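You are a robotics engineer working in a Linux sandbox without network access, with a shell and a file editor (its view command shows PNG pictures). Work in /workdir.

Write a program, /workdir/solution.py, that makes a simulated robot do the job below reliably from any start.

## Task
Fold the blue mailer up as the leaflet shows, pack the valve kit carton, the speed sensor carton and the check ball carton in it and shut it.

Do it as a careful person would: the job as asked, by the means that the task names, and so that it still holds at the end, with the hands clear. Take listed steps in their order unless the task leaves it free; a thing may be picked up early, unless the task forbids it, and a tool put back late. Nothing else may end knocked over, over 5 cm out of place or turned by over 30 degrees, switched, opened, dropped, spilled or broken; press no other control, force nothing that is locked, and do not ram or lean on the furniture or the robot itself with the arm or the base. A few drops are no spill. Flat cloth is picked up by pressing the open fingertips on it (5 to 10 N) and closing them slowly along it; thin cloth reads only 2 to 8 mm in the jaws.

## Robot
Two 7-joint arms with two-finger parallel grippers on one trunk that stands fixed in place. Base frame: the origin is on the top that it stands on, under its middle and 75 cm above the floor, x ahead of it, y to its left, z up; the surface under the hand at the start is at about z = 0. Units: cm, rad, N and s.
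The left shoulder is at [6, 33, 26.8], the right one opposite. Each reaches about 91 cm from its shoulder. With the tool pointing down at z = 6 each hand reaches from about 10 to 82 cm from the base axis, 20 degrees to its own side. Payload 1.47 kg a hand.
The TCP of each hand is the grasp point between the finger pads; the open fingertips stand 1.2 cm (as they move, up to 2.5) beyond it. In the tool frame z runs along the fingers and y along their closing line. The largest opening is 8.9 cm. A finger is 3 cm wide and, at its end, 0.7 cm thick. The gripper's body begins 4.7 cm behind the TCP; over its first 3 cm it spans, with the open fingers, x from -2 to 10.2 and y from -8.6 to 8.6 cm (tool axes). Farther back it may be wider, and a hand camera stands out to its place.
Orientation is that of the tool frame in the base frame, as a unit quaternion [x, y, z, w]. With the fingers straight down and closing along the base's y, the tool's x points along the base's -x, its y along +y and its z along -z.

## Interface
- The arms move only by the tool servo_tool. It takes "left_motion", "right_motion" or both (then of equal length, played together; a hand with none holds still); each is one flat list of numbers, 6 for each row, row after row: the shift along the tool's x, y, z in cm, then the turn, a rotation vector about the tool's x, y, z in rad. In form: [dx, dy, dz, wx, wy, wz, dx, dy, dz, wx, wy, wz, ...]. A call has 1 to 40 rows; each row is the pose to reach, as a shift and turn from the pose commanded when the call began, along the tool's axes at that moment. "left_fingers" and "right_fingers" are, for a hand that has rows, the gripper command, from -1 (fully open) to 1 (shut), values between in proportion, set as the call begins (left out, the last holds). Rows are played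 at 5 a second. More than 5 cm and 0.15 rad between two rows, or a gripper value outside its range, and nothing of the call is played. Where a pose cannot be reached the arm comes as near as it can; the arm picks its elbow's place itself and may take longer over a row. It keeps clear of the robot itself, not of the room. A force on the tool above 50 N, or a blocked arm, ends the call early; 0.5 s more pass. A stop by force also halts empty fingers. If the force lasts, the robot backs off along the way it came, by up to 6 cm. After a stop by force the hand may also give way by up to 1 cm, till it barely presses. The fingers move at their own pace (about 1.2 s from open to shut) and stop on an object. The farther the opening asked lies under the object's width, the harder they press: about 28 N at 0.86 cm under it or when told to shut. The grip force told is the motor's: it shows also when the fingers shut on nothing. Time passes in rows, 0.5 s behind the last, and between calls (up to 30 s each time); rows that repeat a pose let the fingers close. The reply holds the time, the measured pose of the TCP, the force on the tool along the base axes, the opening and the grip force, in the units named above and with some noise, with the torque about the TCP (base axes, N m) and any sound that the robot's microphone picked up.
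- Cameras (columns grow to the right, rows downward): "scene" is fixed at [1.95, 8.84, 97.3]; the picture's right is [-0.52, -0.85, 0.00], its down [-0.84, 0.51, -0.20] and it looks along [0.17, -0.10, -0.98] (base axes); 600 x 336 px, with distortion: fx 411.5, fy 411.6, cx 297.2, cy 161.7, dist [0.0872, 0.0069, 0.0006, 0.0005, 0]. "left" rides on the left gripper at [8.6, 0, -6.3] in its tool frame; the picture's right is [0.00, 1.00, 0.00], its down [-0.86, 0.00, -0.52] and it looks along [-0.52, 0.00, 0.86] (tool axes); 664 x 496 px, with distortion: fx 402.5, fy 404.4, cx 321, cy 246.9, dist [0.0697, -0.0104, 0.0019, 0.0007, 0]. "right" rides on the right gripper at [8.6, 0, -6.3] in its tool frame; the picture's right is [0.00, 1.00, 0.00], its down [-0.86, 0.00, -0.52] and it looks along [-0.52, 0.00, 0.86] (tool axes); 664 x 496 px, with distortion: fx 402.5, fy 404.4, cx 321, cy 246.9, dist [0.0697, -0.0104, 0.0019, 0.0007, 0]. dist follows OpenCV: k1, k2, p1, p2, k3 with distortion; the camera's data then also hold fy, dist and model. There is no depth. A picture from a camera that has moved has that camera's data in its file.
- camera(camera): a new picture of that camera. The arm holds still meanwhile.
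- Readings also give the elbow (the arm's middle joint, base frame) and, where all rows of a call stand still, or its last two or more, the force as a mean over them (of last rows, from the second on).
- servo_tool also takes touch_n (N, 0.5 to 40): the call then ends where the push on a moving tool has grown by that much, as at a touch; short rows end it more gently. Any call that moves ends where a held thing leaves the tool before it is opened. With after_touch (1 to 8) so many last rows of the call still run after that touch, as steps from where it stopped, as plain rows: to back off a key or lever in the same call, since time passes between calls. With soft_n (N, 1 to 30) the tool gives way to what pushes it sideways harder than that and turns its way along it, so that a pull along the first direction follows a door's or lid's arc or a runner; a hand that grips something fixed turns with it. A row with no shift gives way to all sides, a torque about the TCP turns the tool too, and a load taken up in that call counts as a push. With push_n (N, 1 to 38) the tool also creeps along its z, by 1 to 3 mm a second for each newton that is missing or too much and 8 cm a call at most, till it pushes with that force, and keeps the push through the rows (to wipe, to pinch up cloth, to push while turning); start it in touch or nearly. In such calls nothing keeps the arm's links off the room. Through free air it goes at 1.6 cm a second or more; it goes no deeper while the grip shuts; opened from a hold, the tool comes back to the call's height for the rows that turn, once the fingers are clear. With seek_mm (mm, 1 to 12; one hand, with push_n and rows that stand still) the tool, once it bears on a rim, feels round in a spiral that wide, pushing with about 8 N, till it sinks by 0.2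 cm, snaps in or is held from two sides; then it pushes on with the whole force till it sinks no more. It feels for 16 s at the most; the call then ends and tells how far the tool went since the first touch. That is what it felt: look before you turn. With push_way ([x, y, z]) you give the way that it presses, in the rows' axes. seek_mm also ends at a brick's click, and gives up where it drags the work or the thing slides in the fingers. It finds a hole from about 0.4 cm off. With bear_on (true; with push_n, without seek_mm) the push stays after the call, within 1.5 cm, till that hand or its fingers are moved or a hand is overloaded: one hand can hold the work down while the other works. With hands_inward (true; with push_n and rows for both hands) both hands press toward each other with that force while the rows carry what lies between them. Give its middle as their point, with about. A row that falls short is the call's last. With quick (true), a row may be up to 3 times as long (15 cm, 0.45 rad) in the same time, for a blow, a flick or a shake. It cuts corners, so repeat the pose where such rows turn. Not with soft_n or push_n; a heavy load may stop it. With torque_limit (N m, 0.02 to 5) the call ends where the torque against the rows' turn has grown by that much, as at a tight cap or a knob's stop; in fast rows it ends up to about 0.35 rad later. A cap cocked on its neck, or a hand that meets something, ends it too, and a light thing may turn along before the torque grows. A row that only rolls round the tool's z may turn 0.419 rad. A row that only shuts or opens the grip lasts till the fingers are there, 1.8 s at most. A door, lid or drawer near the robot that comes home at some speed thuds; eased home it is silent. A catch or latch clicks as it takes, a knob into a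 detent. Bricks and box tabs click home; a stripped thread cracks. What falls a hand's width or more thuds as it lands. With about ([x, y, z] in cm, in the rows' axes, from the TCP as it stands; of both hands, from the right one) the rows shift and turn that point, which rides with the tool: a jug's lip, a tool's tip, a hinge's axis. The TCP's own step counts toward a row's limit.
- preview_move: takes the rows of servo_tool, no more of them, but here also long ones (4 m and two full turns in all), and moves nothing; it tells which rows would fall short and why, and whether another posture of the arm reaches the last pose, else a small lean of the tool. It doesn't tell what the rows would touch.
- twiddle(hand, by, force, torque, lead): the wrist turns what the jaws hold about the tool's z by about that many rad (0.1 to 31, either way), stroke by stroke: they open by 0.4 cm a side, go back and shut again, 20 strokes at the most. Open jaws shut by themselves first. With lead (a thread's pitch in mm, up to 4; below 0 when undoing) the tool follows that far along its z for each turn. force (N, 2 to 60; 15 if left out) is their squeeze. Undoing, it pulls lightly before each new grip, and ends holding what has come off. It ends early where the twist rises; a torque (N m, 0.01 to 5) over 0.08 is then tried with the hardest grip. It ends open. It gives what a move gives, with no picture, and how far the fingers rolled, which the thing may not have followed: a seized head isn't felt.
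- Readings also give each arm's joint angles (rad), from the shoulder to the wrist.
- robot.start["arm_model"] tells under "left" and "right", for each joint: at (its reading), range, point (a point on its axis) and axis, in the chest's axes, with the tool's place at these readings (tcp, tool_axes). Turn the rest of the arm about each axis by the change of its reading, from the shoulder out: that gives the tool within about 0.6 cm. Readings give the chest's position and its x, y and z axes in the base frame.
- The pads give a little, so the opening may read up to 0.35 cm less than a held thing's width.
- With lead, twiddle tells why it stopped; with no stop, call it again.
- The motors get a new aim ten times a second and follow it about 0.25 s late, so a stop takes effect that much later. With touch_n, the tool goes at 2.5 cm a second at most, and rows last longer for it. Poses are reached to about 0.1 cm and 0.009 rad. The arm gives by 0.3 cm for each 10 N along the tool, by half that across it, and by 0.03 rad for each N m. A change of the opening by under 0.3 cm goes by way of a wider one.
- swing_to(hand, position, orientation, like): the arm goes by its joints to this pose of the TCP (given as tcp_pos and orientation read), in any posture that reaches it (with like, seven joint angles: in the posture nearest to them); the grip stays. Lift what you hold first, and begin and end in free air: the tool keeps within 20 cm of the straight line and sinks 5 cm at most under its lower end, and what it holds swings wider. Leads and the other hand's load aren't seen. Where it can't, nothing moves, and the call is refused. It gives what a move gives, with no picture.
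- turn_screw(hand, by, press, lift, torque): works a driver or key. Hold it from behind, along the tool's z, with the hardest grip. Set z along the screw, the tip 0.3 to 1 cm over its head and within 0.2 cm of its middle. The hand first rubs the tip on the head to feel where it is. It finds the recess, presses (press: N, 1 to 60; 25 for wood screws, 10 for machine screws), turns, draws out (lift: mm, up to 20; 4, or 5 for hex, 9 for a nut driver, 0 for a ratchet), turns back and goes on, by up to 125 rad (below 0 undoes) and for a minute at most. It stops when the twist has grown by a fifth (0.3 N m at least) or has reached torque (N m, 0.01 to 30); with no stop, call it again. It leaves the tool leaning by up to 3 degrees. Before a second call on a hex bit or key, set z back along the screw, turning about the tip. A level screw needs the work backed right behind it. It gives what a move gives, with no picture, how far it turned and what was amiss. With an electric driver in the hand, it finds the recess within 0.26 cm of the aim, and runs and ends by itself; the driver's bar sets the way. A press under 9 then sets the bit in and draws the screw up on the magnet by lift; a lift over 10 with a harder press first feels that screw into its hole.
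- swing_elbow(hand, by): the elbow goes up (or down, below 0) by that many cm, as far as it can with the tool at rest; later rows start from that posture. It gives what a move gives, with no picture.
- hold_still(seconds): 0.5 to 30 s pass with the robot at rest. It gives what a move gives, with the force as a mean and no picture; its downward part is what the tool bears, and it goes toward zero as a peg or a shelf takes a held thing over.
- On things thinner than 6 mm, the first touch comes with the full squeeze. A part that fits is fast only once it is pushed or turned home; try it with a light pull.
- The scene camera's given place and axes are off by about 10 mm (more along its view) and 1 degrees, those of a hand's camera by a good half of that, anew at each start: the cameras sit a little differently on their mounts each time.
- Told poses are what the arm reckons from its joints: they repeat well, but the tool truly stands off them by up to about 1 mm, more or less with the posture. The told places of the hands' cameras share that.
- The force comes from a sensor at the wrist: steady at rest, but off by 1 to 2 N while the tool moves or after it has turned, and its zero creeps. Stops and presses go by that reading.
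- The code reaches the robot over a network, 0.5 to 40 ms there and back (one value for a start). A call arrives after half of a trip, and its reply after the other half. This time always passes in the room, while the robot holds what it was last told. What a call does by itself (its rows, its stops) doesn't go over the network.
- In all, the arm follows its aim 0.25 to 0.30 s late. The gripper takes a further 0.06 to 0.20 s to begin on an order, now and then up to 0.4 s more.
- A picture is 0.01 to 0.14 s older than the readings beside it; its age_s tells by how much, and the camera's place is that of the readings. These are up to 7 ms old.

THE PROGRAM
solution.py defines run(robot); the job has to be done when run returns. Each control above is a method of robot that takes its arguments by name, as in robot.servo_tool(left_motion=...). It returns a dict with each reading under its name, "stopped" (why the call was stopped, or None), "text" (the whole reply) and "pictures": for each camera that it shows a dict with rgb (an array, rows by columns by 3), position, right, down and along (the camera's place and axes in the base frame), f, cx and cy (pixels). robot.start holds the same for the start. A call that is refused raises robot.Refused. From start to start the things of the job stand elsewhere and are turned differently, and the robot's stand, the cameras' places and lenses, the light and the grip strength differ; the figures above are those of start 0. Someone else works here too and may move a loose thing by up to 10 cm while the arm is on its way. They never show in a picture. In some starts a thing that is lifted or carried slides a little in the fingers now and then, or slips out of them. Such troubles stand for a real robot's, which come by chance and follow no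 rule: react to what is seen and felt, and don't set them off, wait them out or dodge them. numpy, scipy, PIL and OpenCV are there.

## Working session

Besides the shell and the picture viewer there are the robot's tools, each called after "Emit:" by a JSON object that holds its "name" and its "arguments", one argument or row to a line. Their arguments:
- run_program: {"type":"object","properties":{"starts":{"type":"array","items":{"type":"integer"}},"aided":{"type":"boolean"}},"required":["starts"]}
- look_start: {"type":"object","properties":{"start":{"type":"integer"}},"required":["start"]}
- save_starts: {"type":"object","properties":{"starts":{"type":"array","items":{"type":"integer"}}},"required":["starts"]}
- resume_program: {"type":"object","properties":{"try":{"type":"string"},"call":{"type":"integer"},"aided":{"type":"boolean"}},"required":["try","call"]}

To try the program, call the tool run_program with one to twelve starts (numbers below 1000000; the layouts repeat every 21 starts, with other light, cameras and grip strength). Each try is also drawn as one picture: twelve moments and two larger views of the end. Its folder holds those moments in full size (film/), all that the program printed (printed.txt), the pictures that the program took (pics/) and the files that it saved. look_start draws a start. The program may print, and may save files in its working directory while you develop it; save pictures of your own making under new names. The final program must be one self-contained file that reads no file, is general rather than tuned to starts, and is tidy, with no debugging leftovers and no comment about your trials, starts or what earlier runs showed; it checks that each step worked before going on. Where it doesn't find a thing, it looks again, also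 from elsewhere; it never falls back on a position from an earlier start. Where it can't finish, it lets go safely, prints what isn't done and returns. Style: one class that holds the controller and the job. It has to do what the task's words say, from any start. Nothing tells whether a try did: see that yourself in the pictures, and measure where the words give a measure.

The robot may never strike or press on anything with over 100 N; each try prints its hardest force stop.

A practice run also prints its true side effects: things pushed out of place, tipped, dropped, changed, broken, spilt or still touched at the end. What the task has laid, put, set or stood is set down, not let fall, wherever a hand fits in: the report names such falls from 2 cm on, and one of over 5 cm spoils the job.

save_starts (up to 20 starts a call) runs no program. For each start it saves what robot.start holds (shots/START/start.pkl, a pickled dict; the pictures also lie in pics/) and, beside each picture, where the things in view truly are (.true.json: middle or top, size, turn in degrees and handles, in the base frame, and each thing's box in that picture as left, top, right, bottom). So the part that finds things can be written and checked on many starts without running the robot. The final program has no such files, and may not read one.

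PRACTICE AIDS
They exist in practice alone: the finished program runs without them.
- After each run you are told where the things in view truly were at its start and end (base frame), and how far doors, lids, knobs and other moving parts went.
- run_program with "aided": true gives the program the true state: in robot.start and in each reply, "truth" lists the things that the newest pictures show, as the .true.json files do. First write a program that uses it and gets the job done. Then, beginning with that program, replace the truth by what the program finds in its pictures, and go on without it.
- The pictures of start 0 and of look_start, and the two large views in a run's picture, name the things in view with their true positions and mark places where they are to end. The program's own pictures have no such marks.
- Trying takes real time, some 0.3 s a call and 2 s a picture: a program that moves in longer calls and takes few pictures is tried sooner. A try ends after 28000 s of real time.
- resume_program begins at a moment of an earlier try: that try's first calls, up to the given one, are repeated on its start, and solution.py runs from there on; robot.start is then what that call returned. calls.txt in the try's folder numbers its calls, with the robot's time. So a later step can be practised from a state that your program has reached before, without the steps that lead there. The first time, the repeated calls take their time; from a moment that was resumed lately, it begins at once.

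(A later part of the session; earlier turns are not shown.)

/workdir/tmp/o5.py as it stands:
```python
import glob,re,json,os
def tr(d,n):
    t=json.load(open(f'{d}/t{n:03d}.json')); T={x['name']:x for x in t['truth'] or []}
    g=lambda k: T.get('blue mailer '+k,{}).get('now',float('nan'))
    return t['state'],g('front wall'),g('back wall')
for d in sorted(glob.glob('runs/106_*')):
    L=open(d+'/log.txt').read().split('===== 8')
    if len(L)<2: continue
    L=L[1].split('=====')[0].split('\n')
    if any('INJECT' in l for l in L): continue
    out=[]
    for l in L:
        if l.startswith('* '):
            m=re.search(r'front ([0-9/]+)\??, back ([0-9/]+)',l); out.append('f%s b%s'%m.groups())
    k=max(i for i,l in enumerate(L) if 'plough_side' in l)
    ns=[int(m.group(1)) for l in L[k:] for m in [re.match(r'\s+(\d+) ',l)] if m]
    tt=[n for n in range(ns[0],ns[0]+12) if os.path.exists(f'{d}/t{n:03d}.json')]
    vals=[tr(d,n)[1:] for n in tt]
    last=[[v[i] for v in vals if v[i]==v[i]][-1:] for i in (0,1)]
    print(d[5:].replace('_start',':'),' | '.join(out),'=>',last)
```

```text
truly, at the start (base frame, cm): blue mailer middle [6.3, 16.8, 0.2], turned -80.0 degrees; valve kit carton middle [35.0, 42.3, 0.9], turned -87.0 degrees; blue mailer inside top [6.7, 16.9, 0.3], turned -80.0 degrees; speed sensor carton middle [15.9, -14.0, 0.9], turned -92.0 degrees; check ball carton middle [37.2, -18.1, 0.8], turned 159.0 degrees; leaflet middle [51.7, 25.2, 13.3], turned -94.0 degrees; blue mailer tuck flap middle [30.9, 21.1, 0.2], turned to 0.0 degrees (shut 90.0, open 0.0); blue mailer right lid wing middle [24.8, 9.3, 0.2], turned to 0.0 degrees (shut 90.0, open 0.0); blue mailer lid middle [23.0, 19.7, 0.2], turned to 0.0 degrees (shut 90.0, open 0.0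); blue mailer right back ear middle [16.5, 7.0, 0.2], turned to -0.0 degrees (shut 90.0, open 0.0); blue mailer back wall middle [14.8, 18.3, 0.2], turned to -0.0 degrees (shut 90.0, open 0.0); blue mailer left lid wing middle [21.3, 30.1, 0.2], turned to 0.0 degrees (shut 90.0, open 0.0); blue mailer right wall top middle [9.0, 1.1, 0.2], turned to -0.0 degrees (shut 90.0, open 0.0); blue mailer right outer wall middle [8.4, 4.5, 0.2], turned to 0.0 degrees (shut 90.0, open 0.0)
truly, at the end (base frame, cm): blue mailer left wall top middle [24.9, 9.6, 6.5], turned to 81.3 degrees (shut 90.0, open 0.0); blue mailer left lid wing middle [25.0, 8.6, 3.9], turned to 94.8 degrees (shut 90.0, open 0.0); blue mailer lid middle [24.7, 0.6, 6.2], turned to 91.3 degrees (shut 90.0, open 0.0); blue mailer left inner wall middle [24.9, 9.2, 3.5], turned to 97.9 degrees (shut 90.0, open 0.0); blue mailer left outer wall middle [24.9, 9.9, 3.3], turned to 89.6 degrees (shut 90.0, open 0.0); blue mailer right wall top middle [24.5, -8.5, 6.5], turned to 82.3 degrees (shut 90.0, open 0.0); blue mailer front wall middle [19.3, 0.7, 3.3], turned to 89.1 degrees (shut 90.0, open 0.0); blue mailer tuck flap middle [19.6, 0.7, 3.2], turned to 88.3 degrees (shut 90.0, open 0.0); blue mailer right outer wall middle [24.5, -8.8, 3.3], turned to 89.6 degrees (shut 90.0, open 0.0); blue mailer right lid wing middle [24.6, -7.4, 3.9], turned to 95.4 degrees (shut 90.0, open 0.0); blue mailer right inner wall middle [24.5, -8.1, 3.4], turned to 97.0 degrees (shut 90.0, open 0.0); blue mailer back wall middle [30.0, 0.4, 3.3], turned to 91.2 degrees (shut 90.0, open 0.0); blue mailer right front ear middle [21.4, -8.4, 3.2], turned to 89.5 degrees (shut 90.0, open 0.0); leaflet middle [51.7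, 25.2, 13.3], turned -94.0 degrees
truly, parts that move: blue mailer tuck flap turns from 90 (shut) to 0 (open) degrees: 0 at the start, -0.1 to 117.8 on the way, 88.3 at the end; blue mailer right lid wing turns from 90 (shut) to 0 (open) degrees: 0 at the start, -0.3 to 172 on the way, 95.4 at the end; blue mailer lid turns from 90 (shut) to 0 (open) degrees: 0 at the start, -1 to 91.3 on the way, 91.3 at the end; blue mailer right back ear turns from 90 (shut) to 0 (open) degrees: -0 at the start, -36.6 to 148.8 on the way, 89.5 at the end; blue mailer back wall turns from 90 (shut) to 0 (open) degrees: -0 at the start, -0 to 150 on the way, 91.2 at the end; blue mailer left lid wing turns from 90 (shut) to 0 (open) degrees: 0 at the start, -0.4 to 172 on the way, 94.8 at the end; blue mailer right wall top turns from 90 (shut) to 0 (open) degrees: -0 at the start, -0.3 to 99.5 on the way, 82.3 at the end; blue mailer right outer wall turns from 90 (shut) to 0 (open) degrees: 0 at the start, -0.1 to 90.4 on the way, 89.6 at the end
Setback in the step "fold the back wall": INJECT
Setback in the step "shut the lid": INJECT

start 154: the program ran to its end; ended at 1067 s after 515 calls; force stops 1, the hardest at 50 N; side effects: none; picture: runs/106_start154/film.png
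truly, at the start (base frame, cm): blue mailer middle [9.5, 15.9, 0.2], turned -95.0 degrees; valve kit carton middle [11.2, 45.0, 0.9], turned -135.0 degrees; blue mailer inside top [9.9, 15.9, 0.3], turned -95.0 degrees; speed sensor carton middle [22.1, -14.0, 0.9], turned 170.0 degrees; check ball carton middle [1.0, -13.1, 0.8], turned -116.0 degrees; leaflet middle [50.9, 19.8, 13.3], turned -95.0 degrees; blue mailer tuck flap middle [34.4, 13.7, 0.2], turned to 0.0 degrees (shut 90.0, open 0.0); blue mailer right lid wing middle [25.4, 3.9, 0.2], turned to 0.0 degrees (shut 90.0, open 0.0); blue mailer left lid wing middle [27.3, 24.9, 0.2], turned to 0.0 degrees (shut 90.0, open 0.0); blue mailer lid middle [26.4, 14.4, 0.2], turned to 0.0 degrees (shut 90.0, open 0.0); blue mailer left back ear middle [18.9, 26.5, 0.2], turned to -0.0 degrees (shut 90.0, open 0.0); blue mailer left outer wall middle [10.6, 28.4, 0.2], turned to 0.0 degrees (shut 90.0, open 0.0); blue mailer right back ear middle [16.9, 3.8, 0.2], turned to -0.0 degrees (shut 90.0, open 0.0); blue mailer back wall middle [18.0, 15.1, 0.2], turned to -0.0 degrees (shut 90.0, open 0.0); blue mailer left front ear middle [2.1, 28.0, 0.2], turned to 0.0 degrees (shut 90.0, open 0.0); blue mailer right outer wall middle [8.4, 3.5, 0.2], turned to 0.0 degrees (shut 90.0, open 0.0)
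truly, at the end (base frame, cm): blue mailer left wall top middle [24.0, 9.5, 6.5], turned to 83.1 degrees (shut 90.0, open 0.0); blue mailer left lid wing middle [24.2, 8.5, 3.9], turned to 94.1 degrees (shut 90.0, open 0.0); blue mailer lid middle [24.6, 0.5, 6.2], turned to 91.3 degrees (shut 90.0, open 0.0); blue mailer left inner wall middle [24.0, 9.1, 3.4], turned to 96.2 degrees (shut 90.0, open 0.0); blue mailer left outer wall middle [24.0, 9.8, 3.3], turned to 89.6 degrees (shut 90.0, open 0.0); blue mailer right wall top middle [25.1, -8.5, 6.5], turned to 82.1 degrees (shut 90.0, open 0.0); blue mailer front wall middle [19.1, 0.1, 3.3], turned to 89.1 degrees (shut 90.0, open 0.0); blue mailer tuck flap middle [19.4, 0.2, 3.2], turned to 88.3 degrees (shut 90.0, open 0.0); blue mailer right outer wall middle [25.1, -8.9, 3.3], turned to 89.6 degrees (shut 90.0, open 0.0); blue mailer right lid wing middle [25.1, -7.4, 3.9], turned to 96.8 degrees (shut 90.0, open 0.0); blue mailer right inner wall middle [25.1, -8.2, 3.5], turned to 97.2 degrees (shut 90.0, open 0.0); blue mailer back wall middle [29.9, 0.8, 3.3], turned to 91.2 degrees (shut 90.0, open 0.0); blue mailer right front ear middle [22.0, -8.7, 3.2], turned to 89.5 degrees (shut 90.0, open 0.0); leaflet middle [50.9, 19.8, 13.3], turned -95.0 degrees
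truly, parts that move: blue mailer tuck flap turns from 90 (shut) to 0 (open) degrees: 0 at the start, 0 to 113.2 on the way, 88.3 at the end; blue mailer right lid wing turns from 90 (shut) to 0 (open) degrees: 0 at the start, -0.3 to 172 on the way, 96.8 at the end; blue mailer left lid wing turns from 90 (shut) to 0 (open) degrees: 0 at the start, -0.3 to 172 on the way, 94.1 at the end; blue mailer lid turns from 90 (shut) to 0 (open) degrees: 0 at the start, -0.9 to 91.3 on the way, 91.3 at the end; blue mailer left back ear turns from 90 (shut) to 0 (open) degrees: -0 at the start, -37.4 to 147.6 on the way, 89.5 at the end; blue mailer left outer wall turns from 90 (shut) to 0 (open) degrees: 0 at the start, 0 to 90.4 on the way, 89.6 at the end; blue mailer right back ear turns from 90 (shut) to 0 (open) degrees: -0 at the start, -37.4 to 146.4 on the way, 89.5 at the end; blue mailer back wall turns from 90 (shut) to 0 (open) degrees: -0 at the start, -0 to 150.2 on the way, 91.2 at the end
Setback in the step "fold the back wall": INJECT
Setback in the step "shut the lid": INJECT

start 155: the program ran to its end; ended at 970 s after 474 calls; force stops 0; side effects: none; picture: runs/106_start155/film.png
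truly, at the start (base frame, cm): blue mailer middle [5.9, -16.9, 0.2], turned -78.0 degrees; valve kit carton middle [25.3, 8.0, 0.9], turned 21.0 degrees; blue mailer inside top [6.3, -16.9, 0.3], turned -78.0 degrees; speed sensor carton middle [18.5, -43.2, 0.9], turned 104.0 degrees; check ball carton middle [28.2, -38.7, 0.8], turned -108.0 degrees; leaflet middle [49.6, -12.9, 13.3], turned -96.0 degrees; blue mailer tuck flap middle [30.3, -11.9, 0.2], turned to 0.0 degrees (shut 90.0, open 0.0); blue mailer lid middle [22.5, -13.5, 0.2], turned to 0.0 degrees (shut 90.0, open 0.0); blue mailer left lid wing middle [20.4, -3.2, 0.2], turned to 0.0 degrees (shut 90.0, open 0.0); blue mailer right lid wing middle [24.6, -23.8, 0.2], turned to 0.0 degrees (shut 90.0, open 0.0); blue mailer back wall middle [14.3, -15.2, 0.2], turned to -0.0 degrees (shut 90.0, open 0.0); blue mailer left back ear middle [11.8, -4.1, 0.2], turned to -0.0 degrees (shut 90.0, open 0.0); blue mailer right back ear middle [16.4, -26.4, 0.2], turned to -0.0 degrees (shut 90.0, open 0.0)
truly, at the end (base frame, cm): blue mailer middle [23.5, 0.6, 0.2], turned -86.0 degrees; blue mailer left wall top middle [22.8, 9.6, 6.5], turned to 81.2 degrees (shut 90.0, open 0.0); blue mailer left lid wing middle [23.0, 8.6, 3.9], turned to 94.4 degrees (shut 90.0, open 0.0); blue mailer lid middle [23.5, 0.6, 6.2], turned to 91.3 degrees (shut 90.0, open 0.0); blue mailer left inner wall middle [22.9, 9.2, 3.5], turned to 98.1 degrees (shut 90.0, open 0.0); blue mailer left front ear middle [19.8, 9.4, 3.2], turned to 89.5 degrees (shut 90.0, open 0.0); blue mailer left outer wall middle [22.8, 9.9, 3.3], turned to 89.6 degrees (shut 90.0, open 0.0); blue mailer right wall top middle [24.2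, -8.4, 6.5], turned to 82.7 degrees (shut 90.0, open 0.0); blue mailer front wall middle [18.1, 0.2, 3.3], turned to 89.1 degrees (shut 90.0, open 0.0); blue mailer tuck flap middle [18.4, 0.2, 3.2], turned to 88.3 degrees (shut 90.0, open 0.0); blue mailer right outer wall middle [24.2, -8.7, 3.3], turned to 89.6 degrees (shut 90.0, open 0.0); blue mailer back wall middle [28.8, 1.0, 3.3], turned to 91.2 degrees (shut 90.0, open 0.0); blue mailer right lid wing middle [24.2, -7.3, 3.9], turned to 96.6 degrees (shut 90.0, open 0.0); blue mailer right inner wall middle [24.2, -8.0, 3.4], turned to 96.6 degrees (shut 90.0, open 0.0); blue mailer right front ear middle [21.1, -8.6, 3.2], turned to 89.5 degrees (shut 90.0, open 0.0); leaflet middle [49.6, -12.9, 13.3], turned -95.0 degrees
truly, parts that move: blue mailer tuck flap turns from 90 (shut) to 0 (open) degrees: 0 at the start, -0.1 to 110.7 on the way, 88.3 at the end; blue mailer lid turns from 90 (shut) to 0 (open) degrees: 0 at the start, -0.9 to 91.3 on the way, 91.3 at the end; blue mailer left lid wing turns from 90 (shut) to 0 (open) degrees: 0 at the start, 0 to 172 on the way, 94.4 at the end; blue mailer right lid wing turns from 90 (shut) to 0 (open) degrees: 0 at the start, 0 to 172 on the way, 96.6 at the end; blue mailer back wall turns from 90 (shut) to 0 (open) degrees: -0 at the start, -0.1 to 148.8 on the way, 91.2 at the end; blue mailer left back ear turns from 90 (shut) to 0 (open) degrees: -0 at the start, -31.1 to 148.4 on the way, 89.5 at the end; blue mailer right back ear turns from 90 (shut) to 0 (open) degrees: -0 at the start, -31.1 to 146.5 on the way, 89.5 at the end; blue mailer right outer wall turns from 90 (shut) to 0 (open) degrees: 0 at the start, 0 to 90.4 on the way, 89.6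 at the end
Setback in the step "fold the front wall": INJECT
Setback in the step "shut the lid": INJECT

start 156: the program ran to its end; ended at 876 s after 415 calls; force stops 0; side effects: none; picture: runs/106_start156/film.png
truly, at the start (base frame, cm): blue mailer middle [12.7, -15.6, 0.2], turned -80.0 degrees; blue mailer inside top [13.1, -15.5, 0.3], turned -80.0 degrees; speed sensor carton middle [31.6, -39.7, 0.9], turned 7.0 degrees; check ball carton middle [26.2, -32.6, 0.8], turned 164.0 degrees; leaflet middle [51.4, -7.9, 13.3], turned -94.0 degrees; blue mailer tuck flap middle [37.3, -11.2, 0.2], turned to 0.0 degrees (shut 90.0, open 0.0); blue mailer lid middle [29.4, -12.6, 0.2], turned to 0.0 degrees (shut 90.0, open 0.0); blue mailer left lid wing middle [27.5, -2.3, 0.2], turned to 0.0 degrees (shut 90.0, open 0.0); blue mailer right lid wing middle [31.2, -23.0, 0.2], turned to 0.0 degrees (shut 90.0, open 0.0); blue mailer back wall middle [21.1, -14.1, 0.2], turned to -0.0 degrees (shut 90.0, open 0.0); blue mailer left back ear middle [19.0, -2.9, 0.2], turned to -0.0 degrees (shut 90.0, open 0.0); blue mailer right inner wall middle [16.1, -34.7, 0.2], turned to -0.0 degrees (shut 90.0, open 0.0); blue mailer right back ear middle [23.0, -25.3, 0.2], turned to -0.0 degrees (shut 90.0, open 0.0); blue mailer right wall top middle [15.5, -31.3, 0.2], turned to -0.0 degrees (shut 90.0, open 0.0); blue mailer right outer wall middle [14.9, -27.9, 0.2], turned to 0.0 degrees (shut 90.0, open 0.0); blue mailer left outer wall middle [10.5, -3.3, 0.2], turned to 0.0 degrees (shut 90.0, open 0.0)
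truly, at the end (base frame, cm): blue mailer middle [24.6, 0.4, 0.2], turned -91.0 degrees; blue mailer left wall top middle [24.8, 9.4, 6.5], turned to 81.0 degrees (shut 90.0, open 0.0); blue mailer left lid wing middle [24.9, 8.5, 3.9], turned to 94.0 degrees (shut 90.0, open 0.0); blue mailer lid middle [24.6, 0.4, 6.2], turned to 91.3 degrees (shut 90.0, open 0.0); blue mailer left inner wall middle [24.8, 9.1, 3.5], turned to 98.3 degrees (shut 90.0, open 0.0); blue mailer left outer wall middle [24.8, 9.8, 3.3], turned to 89.6 degrees (shut 90.0, open 0.0); blue mailer right wall top middle [24.3, -8.6, 6.5], turned to 82.2 degrees (shut 90.0, open 0.0); blue mailer front wall middle [19.1, 0.6, 3.3], turned to 89.1 degrees (shut 90.0, open 0.0); blue mailer tuck flap middle [19.4, 0.6, 3.2], turned to 88.3 degrees (shut 90.0, open 0.0); blue mailer right outer wall middle [24.3, -8.9, 3.3], turned to 89.6 degrees (shut 90.0, open 0.0); blue mailer right lid wing middle [24.5, -7.5, 3.9], turned to 96.3 degrees (shut 90.0, open 0.0); blue mailer back wall middle [29.9, 0.3, 3.3], turned to 91.2 degrees (shut 90.0, open 0.0); blue mailer right inner wall middle [24.4, -8.2, 3.4], turned to 97.1 degrees (shut 90.0, open 0.0); blue mailer right front ear middle [21.3, -8.5, 3.2], turned to 89.5 degrees (shut 90.0, open 0.0); leaflet middle [51.4, -7.9, 13.3], turned -94.0 degrees
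truly, parts that move: blue mailer tuck flap turns from 90 (shut) to 0 (open) degrees: 0 at the start, 0 to 112.7 on the way, 88.3 at the end; blue mailer lid turns from 90 (shut) to 0 (open) degrees: 0 at the start, -0.9 to 91.3 on the way, 91.3 at the end; blue mailer left lid wing turns from 90 (shut) to 0 (open) degrees: 0 at the start, -0.2 to 172 on the way, 94 at the end; blue mailer right lid wing turns from 90 (shut) to 0 (open) degrees: 0 at the start, -0.1 to 172 on the way, 96.3 at the end; blue mailer back wall turns from 90 (shut) to 0 (open) degrees: -0 at the start, -0.1 to 148.3 on the way, 91.2 at the end; blue mailer left back ear turns from 90 (shut) to 0 (open) degrees: -0 at the start, -29.3 to 147.1 on the way, 89.5 at the end; blue mailer right inner wall turns from 90 (shut) to 0 (open) degrees: -0 at the start, -0 to 109.9 on the way, 97.1 at the end; blue mailer right back ear turns from 90 (shut) to 0 (open) degrees: -0 at the start, -29.3 to 146.7 on the way, 89.5 at the end
Setback in the step "fold the front wall": INJECT
Setback in the step "shut the lid": INJECT

start 157: the program ran to its end; ended at 958 s after 464 calls; force stops 0; side effects: none; picture: runs/106_start157/film.png
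truly, at the start (base frame, cm): blue mailer middle [9.3, -16.0, 0.2], turned -101.0 degrees; valve kit carton middle [29.0, 18.9, 0.9], turned -112.0 degrees; blue mailer inside top [9.7, -16.1, 0.3], turned -101.0 degrees; speed sensor carton middle [33.0, -44.5, 0.9], turned 6.0 degrees; check ball carton middle [40.2, -33.7, 0.8], turned 141.0 degrees; leaflet middle [50.0, 5.3, 13.3], turned -85.0 degrees; blue mailer right lid wing middle [24.1, -29.5, 0.2], turned to 0.0 degrees (shut 90.0, open 0.0); blue mailer left lid wing middle [27.9, -8.8, 0.2], turned to 0.0 degrees (shut 90.0, open 0.0); blue mailer tuck flap middle [33.9, -20.6, 0.2], turned to 0.0 degrees (shut 90.0, open 0.0); blue mailer lid middle [26.0, -19.2, 0.2], turned to 0.0 degrees (shut 90.0, open 0.0); blue mailer left back ear middle [19.7, -6.4, 0.2], turned to 0.0 degrees (shut 90.0, open 0.0); blue mailer back wall middle [17.8, -17.6, 0.2], turned to -0.0 degrees (shut 90.0, open 0.0); blue mailer left inner wall middle [12.9, 3.1, 0.2], turned to -0.0 degrees (shut 90.0, open 0.0); blue mailer left wall top middle [12.3, -0.3, 0.2], turned to -0.0 degrees (shut 90.0, open 0.0); blue mailer left outer wall middle [11.6, -3.7, 0.2], turned to 0.0 degrees (shut 90.0, open 0.0)
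truly, at the end (base frame, cm): blue mailer middle [24.8, 0.7, 0.2], turned -91.0 degrees; blue mailer left wall top middle [24.9, 9.7, 6.5], turned to 80.9 degrees (shut 90.0, open 0.0); blue mailer left lid wing middle [25.0, 8.7, 3.9], turned to 94.0 degrees (shut 90.0, open 0.0); blue mailer lid middle [24.8, 0.7, 6.2], turned to 91.3 degrees (shut 90.0, open 0.0); blue mailer left inner wall middle [24.9, 9.3, 3.5], turned to 98.3 degrees (shut 90.0, open 0.0); blue mailer left front ear middle [21.9, 9.7, 3.2], turned to 89.5 degrees (shut 90.0, open 0.0); blue mailer left outer wall middle [24.9, 10.0, 3.3], turned to 89.6 degrees (shut 90.0, open 0.0); blue mailer right wall top middle [24.7, -8.4, 6.5], turned to 82.2 degrees (shut 90.0, open 0.0); blue mailer front wall middle [19.4, 0.7, 3.3], turned to 89.1 degrees (shut 90.0, open 0.0); blue mailer tuck flap middle [19.7, 0.7, 3.2], turned to 88.3 degrees (shut 90.0, open 0.0); blue mailer right outer wall middle [24.7, -8.7, 3.3], turned to 89.6 degrees (shut 90.0, open 0.0); blue mailer right lid wing middle [24.9, -7.3, 3.9], turned to 95.7 degrees (shut 90.0, open 0.0); blue mailer right inner wall middle [24.7, -8.0, 3.4], turned to 97.1 degrees (shut 90.0, open 0.0); blue mailer back wall middle [30.2, 0.6, 3.3], turned to 91.2 degrees (shut 90.0, open 0.0); blue mailer right front ear middle [21.7, -8.3, 3.2], turned to 89.5 degrees (shut 90.0, open 0.0); leaflet middle [50.0, 5.3, 13.3], turned -85.0 degrees
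truly, parts that move: blue mailer right lid wing turns from 90 (shut) to 0 (open) degrees: 0 at the start, 0 to 172 on the way, 95.7 at the end; blue mailer left lid wing turns from 90 (shut) to 0 (open) degrees: 0 at the start, 0 to 172 on the way, 94 at the end; blue mailer tuck flap turns from 90 (shut) to 0 (open) degrees: 0 at the start, -0.1 to 116 on the way, 88.3 at the end; blue mailer lid turns from 90 (shut) to 0 (open) degrees: 0 at the start, -0.6 to 91.3 on the way, 91.3 at the end; blue mailer left back ear turns from 90 (shut) to 0 (open) degrees: 0 at the start, -29.1 to 144.8 on the way, 89.5 at the end; blue mailer back wall turns from 90 (shut) to 0 (open) degrees: -0 at the start, -0 to 148.1 on the way, 91.2 at the end; blue mailer left inner wall turns from 90 (shut) to 0 (open) degrees: -0 at the start, -0 to 110 on the way, 98.3 at the end; blue mailer left wall top turns from 90 (shut) to 0 (open) degrees: -0 at the start, -0 to 95.4 on the way, 80.9 at the end
Setback in the step "fold the back wall": INJECT
Setback in the step "shut the lid": INJECT

start 158: the program ran to its end; ended at 1000 s after 480 calls; force stops 0; side effects: none; picture: runs/106_start158/film.png
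truly, at the start (base frame, cm): blue mailer middle [4.5, -16.5, 0.2], turned -78.0 degrees; valve kit carton middle [28.7, 22.5, 0.9], turned 180.0 degrees; blue mailer inside top [4.9, -16.4, 0.3], turned -78.0 degrees; speed sensor carton middle [31.1, -30.3, 0.9], turned -170.0 degrees; check ball carton middle [22.6, -32.1, 0.8], turned 109.0 degrees; leaflet middle [52.7, 5.5, 13.3], turned -89.0 degrees; blue mailer tuck flap middle [28.9, -11.1, 0.2], turned to 0.0 degrees (shut 90.0, open 0.0); blue mailer right lid wing middle [23.3, -23.1, 0.2], turned to 0.0 degrees (shut 90.0, open 0.0); blue mailer left lid wing middle [18.8, -2.6, 0.2], turned to 0.0 degrees (shut 90.0, open 0.0); blue mailer lid middle [21.1, -12.8, 0.2], turned to 0.0 degrees (shut 90.0, open 0.0); blue mailer right back ear middle [15.2, -25.8, 0.2], turned to -0.0 degrees (shut 90.0, open 0.0); blue mailer right outer wall middle [7.2, -28.7, 0.2], turned to 0.0 degrees (shut 90.0, open 0.0); blue mailer back wall middle [12.9, -14.7, 0.2], turned to -0.0 degrees (shut 90.0, open 0.0); blue mailer left back ear middle [10.3, -3.6, 0.2], turned to 0.0 degrees (shut 90.0, open 0.0)
truly, at the end (base frame, cm): blue mailer left wall top middle [24.9, 9.7, 6.5], turned to 81.0 degrees (shut 90.0, open 0.0); blue mailer left lid wing middle [25.0, 8.7, 3.9], turned to 94.7 degrees (shut 90.0, open 0.0); blue mailer lid middle [24.7, 0.7, 6.2], turned to 91.3 degrees (shut 90.0, open 0.0); blue mailer left inner wall middle [24.9, 9.3, 3.5], turned to 98.3 degrees (shut 90.0, open 0.0); blue mailer left outer wall middle [24.9, 10.0, 3.3], turned to 89.6 degrees (shut 90.0, open 0.0); blue mailer right wall top middle [24.5, -8.4, 6.5], turned to 82.3 degrees (shut 90.0, open 0.0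); blue mailer front wall middle [19.3, 0.8, 3.3], turned to 89.1 degrees (shut 90.0, open 0.0); blue mailer tuck flap middle [19.6, 0.8, 3.2], turned to 88.3 degrees (shut 90.0, open 0.0); blue mailer right outer wall middle [24.5, -8.7, 3.3], turned to 89.6 degrees (shut 90.0, open 0.0); blue mailer right lid wing middle [24.7, -7.3, 3.9], turned to 96.2 degrees (shut 90.0, open 0.0); blue mailer back wall middle [30.0, 0.6, 3.3], turned to 91.2 degrees (shut 90.0, open 0.0); blue mailer right inner wall middle [24.5, -8.0, 3.4], turned to 97.0 degrees (shut 90.0, open 0.0); blue mailer right front ear middle [21.5, -8.3, 3.2], turned to 89.5 degrees (shut 90.0, open 0.0); leaflet middle [52.7, 5.5, 13.3], turned -89.0 degrees
truly, parts that move: blue mailer tuck flap turns from 90 (shut) to 0 (open) degrees: 0 at the start, 0 to 112.6 on the way, 88.3 at the end; blue mailer right lid wing turns from 90 (shut) to 0 (open) degrees: 0 at the start, 0 to 172 on the way, 96.2 at the end; blue mailer left lid wing turns from 90 (shut) to 0 (open) degrees: 0 at the start, -0.3 to 172 on the way, 94.7 at the end; blue mailer lid turns from 90 (shut) to 0 (open) degrees: 0 at the start, -0.7 to 91.3 on the way, 91.3 at the end; blue mailer right back ear turns from 90 (shut) to 0 (open) degrees: -0 at the start, -31.7 to 148.3 on the way, 89.5 at the end; blue mailer right outer wall turns from 90 (shut) to 0 (open) degrees: 0 at the start, -0.1 to 90.4 on the way, 89.6 at the end; blue mailer back wall turns from 90 (shut) to 0 (open) degrees: -0 at the start, -0.1 to 148.6 on the way, 91.2 at the end; blue mailer left back ear turns from 90 (shut) to 0 (open) degrees: 0 at the start, -31.7 to 148.4 on the way, 89.5 at the end
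Setback in the step "shut the lid": INJECT
```

```bash
cd /workdir && dev/b; mkdir -p bak/106 && cp src/*.py bak/106/; sed -i "s#glob.glob('runs/095_\*').*#glob.glob('runs/106_*')):#" tmp/o5.py && python3 tmp/o5.py; for d in runs/106_*; do for k in 8 9; do awk -v k=$k '$1=="====="{on=($2==k)} on' $d/log.txt | grep 'tuck_side' | awk '/TOUCH/{t++} END{printf "%d ", t}'; done; done; echo; dev/c 106 152 14 150
```

```text
106:147 f90/90 b78/76 | f75/74 b78 | f75/74 b78/75 | f87/89 b85/90 => [[88.7], [89.5]]
106:148 f90/90 b73/74 | f73/73 b74 | f72/72 b73/72 | f88/88 b87/88 => [[87.6], [87.6]]
106:149 f91/89 b75/74 | f75/74 b75/74 | f74/74 b75/73 | f88/88 b85/87 => [[88.2], [86.7]]
106:150 f90/89 b76/74 | f75/75 b74 | f75/74 b74/73 | f87/88 b85/86 => [[87.7], [86.3]]
106:151 f90/90 b75/74 | f74/74 b75 | f74/74 b74/73 | f87/88 b87/86 => [[87.5], [86.3]]
106:152 f90/90 b75/73 | f74/74 b74 | f74/73 b73/72 | f88/88 b86/86 => [[87.9], [85.7]]
106:153 f90/90 b77/76 | f75/75 b77 | f75/74 b77/75 | f88/88 b89/89 => [[88.2], [88.6]]
106:154 f90/89 b77/76 | f75/74 b78 | f74/74 b77/75 | f87/87 b88/88 => [[87.4], [88.1]]
106:155 f90/90 b76/74 | f75/75 b74 | f75/74 b74/73 | f88/88 b85/86 => [[88.4], [86.3]]
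106:156 f91/90 b75/73 | f75/74 b73 | f75/74 b73/72 | f87/88 b85/86 => [[87.7], [85.7]]
106:157 f90/90 b78/74 | f75/75 b77 | f74/74 b77/73 | f87/87 b85/86 => [[87.3], [86.3]]
106:158 f91/90 b76/74 | f75/75 b76 | f75/74 b75/73 | f88/88 b87/87 => [[87.7], [86.6]]
1 1 1 1 1 1 1 1 1 1 1 1 1 1 1 1 1 1 1 1 1 1 1 1 
===== 14 shut the lid call 382 t 793.9 00:49:16
 383 shut_lid r [-0.04 -14.04 13.97] F [0 0 0] g 5.95 
 384 trace r [-0.09 -10.33 7.37] F [0 0 0] g 5.95 
 385 lift r [-0.08 -10.35 6.39] F [1 0 0] g 5.95 STOP8 TOUCH
 386 push r [0.01 -10.23 6.32] F [-2 -4 15] g 6.11 
 387 tuck_flap l [-0.99 -0.03 12.33] F [-1 -1 3] g 4.64 
 holder r [24.36 -10.18 8.29] F [-2.1 -3.5 14.4] g 6.11 4.4 [0.01 -0.67 0.94 2.93 1.17 0.77 1.55]
 388 tuck_flap l [-1.06 -0.05 10.82] F [-1 0 3] g 5.76 
 holder r [24.37 -10.18 8.29] F [-1.9 -3.3 14.5] g 6.11 4.4 [0.01 -0.67 0.94 2.93 1.17 0.77 1.55]
INJECT in ['tuck_flap', 'shut_lid', 'g', 'attempt']
!!!!! RuntimeError('INJECT') 
 389 grip l [-0.98 -0.01 10.98] F [-1 1 2] g 6.8 
 holder r [24.37 -10.18 8.29] F [-1.7 -3.4 14.5] g 6.11 4.5 [0.01 -0.67 0.94 2.93 1.17 0.77 1.55]
 390 withdraw l [-0.96 0.04 26] F [0 0 0] g 6.75 
 holder r [24.37 -10.17 8.29] F [-1.8 -3.4 14.4] g 6.11 4.4 [0.01 -0.67 0.94 2.93 1.17 0.77 1.55]
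 391 grip r [-0.01 -10.29 6.23] F [0 0 6] g 7.23 ERR 0.4/0 
 392 withdraw r [-0.11 -12.88 25.73] F [1 0 0] g 7.12 ERR 0.6/1 
 393 travel r [7.23 -30.34 30.24] F [1 0 0] g 7.12 
 394 settle_posture r [8.05 -24.35 30.21] F [1 -1 0] g 7.12 
 395 travel r [6.15 -30.5 24.19] F [0 0 0] g 7.12 
 396 travel l [5.63 29.54 30.02] F [0 0 0] g 6.75 
 397 settle_posture l [6.7 23.55 30.13] F [0 0 0] g 6.75 
 398 travel l [4.51 29.56 24.01] F [0 0 0] g 6.75 
* 400 locate OK [208 20] [24.55 0.57 -0.75] err [-0.06 0.12] front 93, back 90?, lid 93, flap 96/60, Lfe 90/90?, Lbe 90?, Lwing 96/95?, Louter 90/90, 
 401 travel l [4.01 -0.23 26.06] F [1 0 0] g 6.75 
 402 travel r [0.49 -22.16 26.13] F [0 0 0] g 7.12 
===== 14 shut the lid call 402 t 842.9 00:50:03
 403 look l [-3.04 11 21.44] F [0 0 0] g 6.75 
* 404 locate OK [121 0] [24.67 0.36 -0.53] err [0.04 -0.07] front 93/90?, back 90/90?, lid 22/21?, flap 60/60, Lfe 90/90?, Lbe 90?, Lwing 95/95, Loute
 405 shut_lid r [0.03 -14.14 14.17] F [1 0 0] g 7.12 
 406 trace r [0 -10.39 7.36] F [1 0 0] g 6.05 
 407 lift r [0.06 -10.35 6.29] F [-1 0 1] g 6.0 STOP10 TOUCH
 408 push r [0.16 -10.21 6.25] F [-3 -4 16] g 6.24 
 409 tuck_flap l [-1.56 -0.06 23.07] F [0 0 -1] g 5.68 
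 holder r [24.74 -10.43 8.19] F [-2.9 -2.8 15.1] g 6.21 5.3 [0.17 -0.55 0.76 2.95 1.04 0.65 1.59]
 410 tuck_flap l [0.46 -0.1 13.6] F [0 5 16] g 6.43 ERR 0.8/2 
 holder r [24.75 -10.43 8.19] F [-2.6 -3.1 15.4] g 6.21 5.0 [0.17 -0.55 0.76 2.95 1.04 0.65 1.59]
 411 tuck_flap l [0.08 -0.17 11.57] F [4 11 27] g 6.72 ERR 1.5/4 
 holder r [24.76 -10.46 8.18] F [-2.9 -3.7 15.5] g 6.21 5.0 [0.17 -0.55 0.75 2.95 1.04 0.65 1.59]
 412 tuck_flap l [-1.3 -0.21 9.3] F [-3 9 27] g 6.85 ERR 1.2/4 
 holder r [24.76 -10.47 8.18] F [-2.8 -4.2 15.5] g 6.21 5.3 [0.17 -0.55 0.75 2.95 1.04 0.65 1.58]
 413 grip l [-1.86 -0.04 8.84] F [0 0 4] g 8.88 
 holder r [24.77 -10.46 8.18] F [-2.5 -4.5 15.5] g 6.24 5.0 [0.17 -0.55 0.75 2.95 1.04 0.65 1.59]
 414 shut_lid l [-1.86 2.01 21.78] F [-1 0 0] g 8.88 
 holder r [24.77 -10.46 8.18] F [-2.6 -4.2 15.6] g 6.24 4.8 [0.17 -0.55 0.75 2.95 1.04 0.65 1.59]
 415 shut_lid r [0.04 -10.66 7.71] F [0 0 0] g 6.05 STOP3 LEFT
 416 shut_lid r [0 -22 17.32] F [0 0 0] g 6.05 
 417 look l [-3.07 10.97 22.19] F [0 0 -1] g 8.88 
* 418 locate OK [118 0] [24.69 0.34 -0.21] err [0.09 -0.11] front 93?, back 86?, lid 26/26?, flap 60/59, Lfe 90/90?, Lbe 90?, Lwing 95/94, Louter 90/9
 419 shut_lid r [-0.05 -13.99 13.99] F [0 0 0] g 6.0 
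 420 trace r [-0.07 -10.32 7.36] F [0 0 0] g 6.0 
 421 lift r [0.02 -10.33 6.32] F [-1 0 1] g 6.0 STOP10 TOUCH
 422 push r [0.13 -10.19 6.24] F [-3 -2 16] g 6.24 
 423 tuck_flap l [-1.74 -0.06 22.95] F [0 0 0] g 5.68 
 holder r [24.76 -10.44 8.2] F [-1.6 -1.5 13.8] g 6.21 4.0 [0.18 -0.55 0.74 2.95 1.04 0.64 1.59]
 424 tuck_flap l [0.01 -0.16 13.17] F [-2 0 3] g 7.36 
 holder r [24.76 -10.45 8.2] F [-1.5 -2 14.2] g 6.21 4.2 [0.18 -0.55 0.74 2.95 1.04 0.64 1.59]
 425 tuck_flap l [-0.97 -0.15 10.79] F [-12 8 19] g 6.27 ERR 0.7/1 
 holder r [24.91 -10.45 8.17] F [0.3 -4.2 14.6] g 6.21 4.9 [0.18 -0.55 0.75 2.95 1.04 0.62 1.6]
 426 tuck_flap l [-1.8 0.15 8.05] F [-6 6 6] g 6.27 
 holder r [25.04 -10.47 8.07] F [2.3 -3.8 14.5] g 6.16 6.2 [0.18 -0.54 0.75 2.95 1.05 0.61 1.59]
 427 grip l [-2.37 0.47 8.99] F [-6 3 5] g 8.67 STOP1 LEFT
 holder r [25.1 -10.51 8.01] F [4.7 -5.7 15.1] g 6.21 6.0 [0.19 -0.54 0.75 2.96 1.06 0.6 1.59]
 428 lift r [0.37 -10.28 6.18] F [2 -4 11] g 6.08 
 429 push r [0.35 -10.27 6.17] F [3 -4 12] g 6.08 
 430 grip l [-1.83 0.24 8.61] F [-5 7 6] g 8.77 
 holder r [24.95 -10.51 8.16] F [2.6 -4.4 11.7] g 6.08 3.9 [0.19 -0.55 0.75 2.96 1.05 0.61 1.6]
 431 shut_lid l [-1.63 1.95 21.73] F [0 0 0] g 8.83 
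 holder r [24.95 -10.51 8.16] F [2.5 -4 12.1] g 6.08 3.8 [0.19 -0.55 0.75 2.96 1.05 0.61 1.6]
 432 shut_lid r [0.06 -21.98 16.93] F [0 0 0] g 5.95 ERR 0.4/2 
 433 look l [-3 10.93 22.21] F [1 0 0] g 8.83 
* 434 locate OK [104 25] [30.86 0.69 -33.99] err [-0.02 0.16] front 90/90, back 86?, lid 32/35?, flap 63/62, Lfe 90?, Lbe 90?, Lwing 96/94, Louter 90?
 435 shut_lid r [-0.17 -14.15 13.82] F [-1 0 0] g 5.92 
 436 trace r [-0.28 -10.59 7.17] F [-1 0 0] g 5.92 ERR 0.4/1 
 437 lift r [-0.27 -10.56 6.36] F [0 0 1] g 5.95 STOP8 TOUCH
 438 push r [-0.21 -10.42 6.27] F [1 -3 13] g 6.08 
 439 tuck_flap l [-2.13 -0.09 21.58] F [0 0 0] g 5.63 
 holder r [24.6 -8.3 8.24] F [-2.6 -3.9 15.1] g 6.11 4.9 [0.15 -0.6 1 2.94 1.1 0.53 2.32]
 440 tuck_flap l [-0.35 -0.11 11.95] F [-1 -1 2] g 5.68 
 holder r [24.6 -8.29 8.24] F [-2.5 -3.8 15.2] g 6.11 5.4 [0.15 -0.6 1 2.94 1.1 0.53 2.32]
 441 tuck_flap l [-0.72 -0.05 10.17] F [-3 0 5] g 5.79 
 holder r [24.6 -8.28 8.24] F [-2.3 -3.8 15.2] g 6.11 4.4 [0.15 -0.6 1 2.94 1.1 0.53 2.32]
 442 tuck_flap l [-1.65 -0.09 7.87] F [-1 -1 2] g 5.76 
 holder r [24.61 -8.28 8.24] F [-2.2 -3.7 14.8] g 6.11 5.1 [0.15 -0.6 1 2.94 1.1 0.53 2.32]
 443 press_lid l [-2.86 -0.05 7.33] F [0 0 3] g 5.68 
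 holder r [24.6 -8.27 8.24] F [-2.4 -3.7 14.9] g 6.11 5.0 [0.15 -0.6 1 2.94 1.1 0.53 2.32]
 444 lift l [-2.29 -0.06 6.45] F [0 0 3] g 5.73 STOP8 TOUCH 
 holder r [24.61 -8.27 8.24] F [-2.1 -3.4 14.9] g 6.11 4.3 [0.15 -0.6 1 2.94 1.1 0.53 2.32]
 445 shut_lid l [-2.51 2.02 19.39] F [0 0 0] g 5.63 
 holder r [24.61 -8.26 8.24] F [-2 -3.3 14.6] g 6.11 4.5 [0.15 -0.6 1 2.94 1.1 0.53 2.32]
 446 shut_lid r [-0.32 -10.81 7.73] F [0 0 0] g 5.92 STOP3 LEFT
 447 shut_lid r [0.04 -22.08 17.25] F [0 0 0] g 5.95 
 448 look l [-3.03 10.97 21.23] F [0 0 0] g 5.63 
* 449 locate OK [70 3] [30.79 0.54 -33.98] err [0.03 -0.06] front 90?, back 87?, lid 87/96, flap 89?, Lfe 90/90?, Lbe 90?, Lwing 96/94?, Louter 90/90,
 450 grip r [0 -21.92 17.45] F [0 0 0] g 6.91 
 451 withdraw r [-0.01 -21.9 26.5] F [0 0 0] g 6.91 
 452 grip l [-3.02 11.11 21.44] F [0 -1 0] g 6.64 
 453 withdraw l [-3.1 11.19 26.1] F [0 0 0] g 6.64 
end 937.8 00:51:47
```

```bash
cd /workdir && cat dev/b && wc -l solution.py src/* && grep -n "def " src/e_fold.py
```

```text
#!/bin/bash
# dev/b            -> final solution.py ; dev/b dev [file] -> with logging wrapper and run() from file/stdin
cd /workdir
if [ -z "$1" ]; then cat src/*.py > solution.py; else cat src/*.py dev/wrap.py > solution.py; if [ -n "$2" ]; then cat $2 >> solution.py; else cat >> solution.py; fi; fi
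python3 -m py_compile solution.py
  1590 solution.py
   150 src/a_head.py
   210 src/b_move.py
   345 src/c_see.py
   265 src/d_cartons.py
   620 src/e_fold.py
  3180 total
3:    def survey(self):
17:    def clear_table(self):
24:    def carry_blank(self, x, y):
26:        def both(v, z):
29:        def move(v, z, step):
61:    def lay_out_blank(self):
79:    def raise_flap(self):
91:        def pad(u, z):
94:        def edge(angle, rest, press):
107:    def take_flap(self):
130:    def swing_lid(self, angles, base_angles=None):
141:    def break_creases(self):
143:        def bend_back_wall(angles):
176:    def hold_side_panel(self):
182:    def fold_front_wall(self):
184:        def wall(angle):
208:    def fold_back_wall(self):
210:        def wall(angle, radius, lean):
232:    def take_front_wall(self, hand):
246:    def let_go(self, hand, outwards=0.):
250:    def fold_ear(self, hand, end, far):
255:        def corner(u, v, z, axes=axes):
258:        def ear(angle):
273:    def fold_ears(self, hand):
292:    def raise_side(self, hand):
301:    def side_pose(self, hand, out, z, gap):
305:    def look_at_side(self, hand, creases):
311:    def plough_side(self, hand):
313:        def panel(angle):
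326:    def tuck_side(self, hand):
328:        def at(out, z, gap=5.8):
331:        def over(angle):
361:    def fold_first_side(self):
393:    def take_side_wall(self, hand, height):
403:    def fold_second_side(self):
421:    def on_lid(self, u):
425:    def fold_wing(self, hand, waiting, rows):
431:        def at(u, v, gap=6.):
434:        def wing(angle):
462:    def leave_wing(self, hand):
468:    def fold_wings_and_flap(self):
471:        def flap(angle):
486:    def lid_angle(self):
490:    def on_lid_and_flap(self, angle, lean, gap=LID_GAP, flap=None):
501:    def tuck_flap(self, in_hand):
517:    def press_lid(self):
528:    def shut_lid(self):
529:        def look_at_lid():
553:    def steps(self):
572:    def withdraw(self):
583:    def regroup(self, poses, creases):
593:    def attempt(self, name, step, *creases):
606:    def run(self):
619:def run(robot):
```

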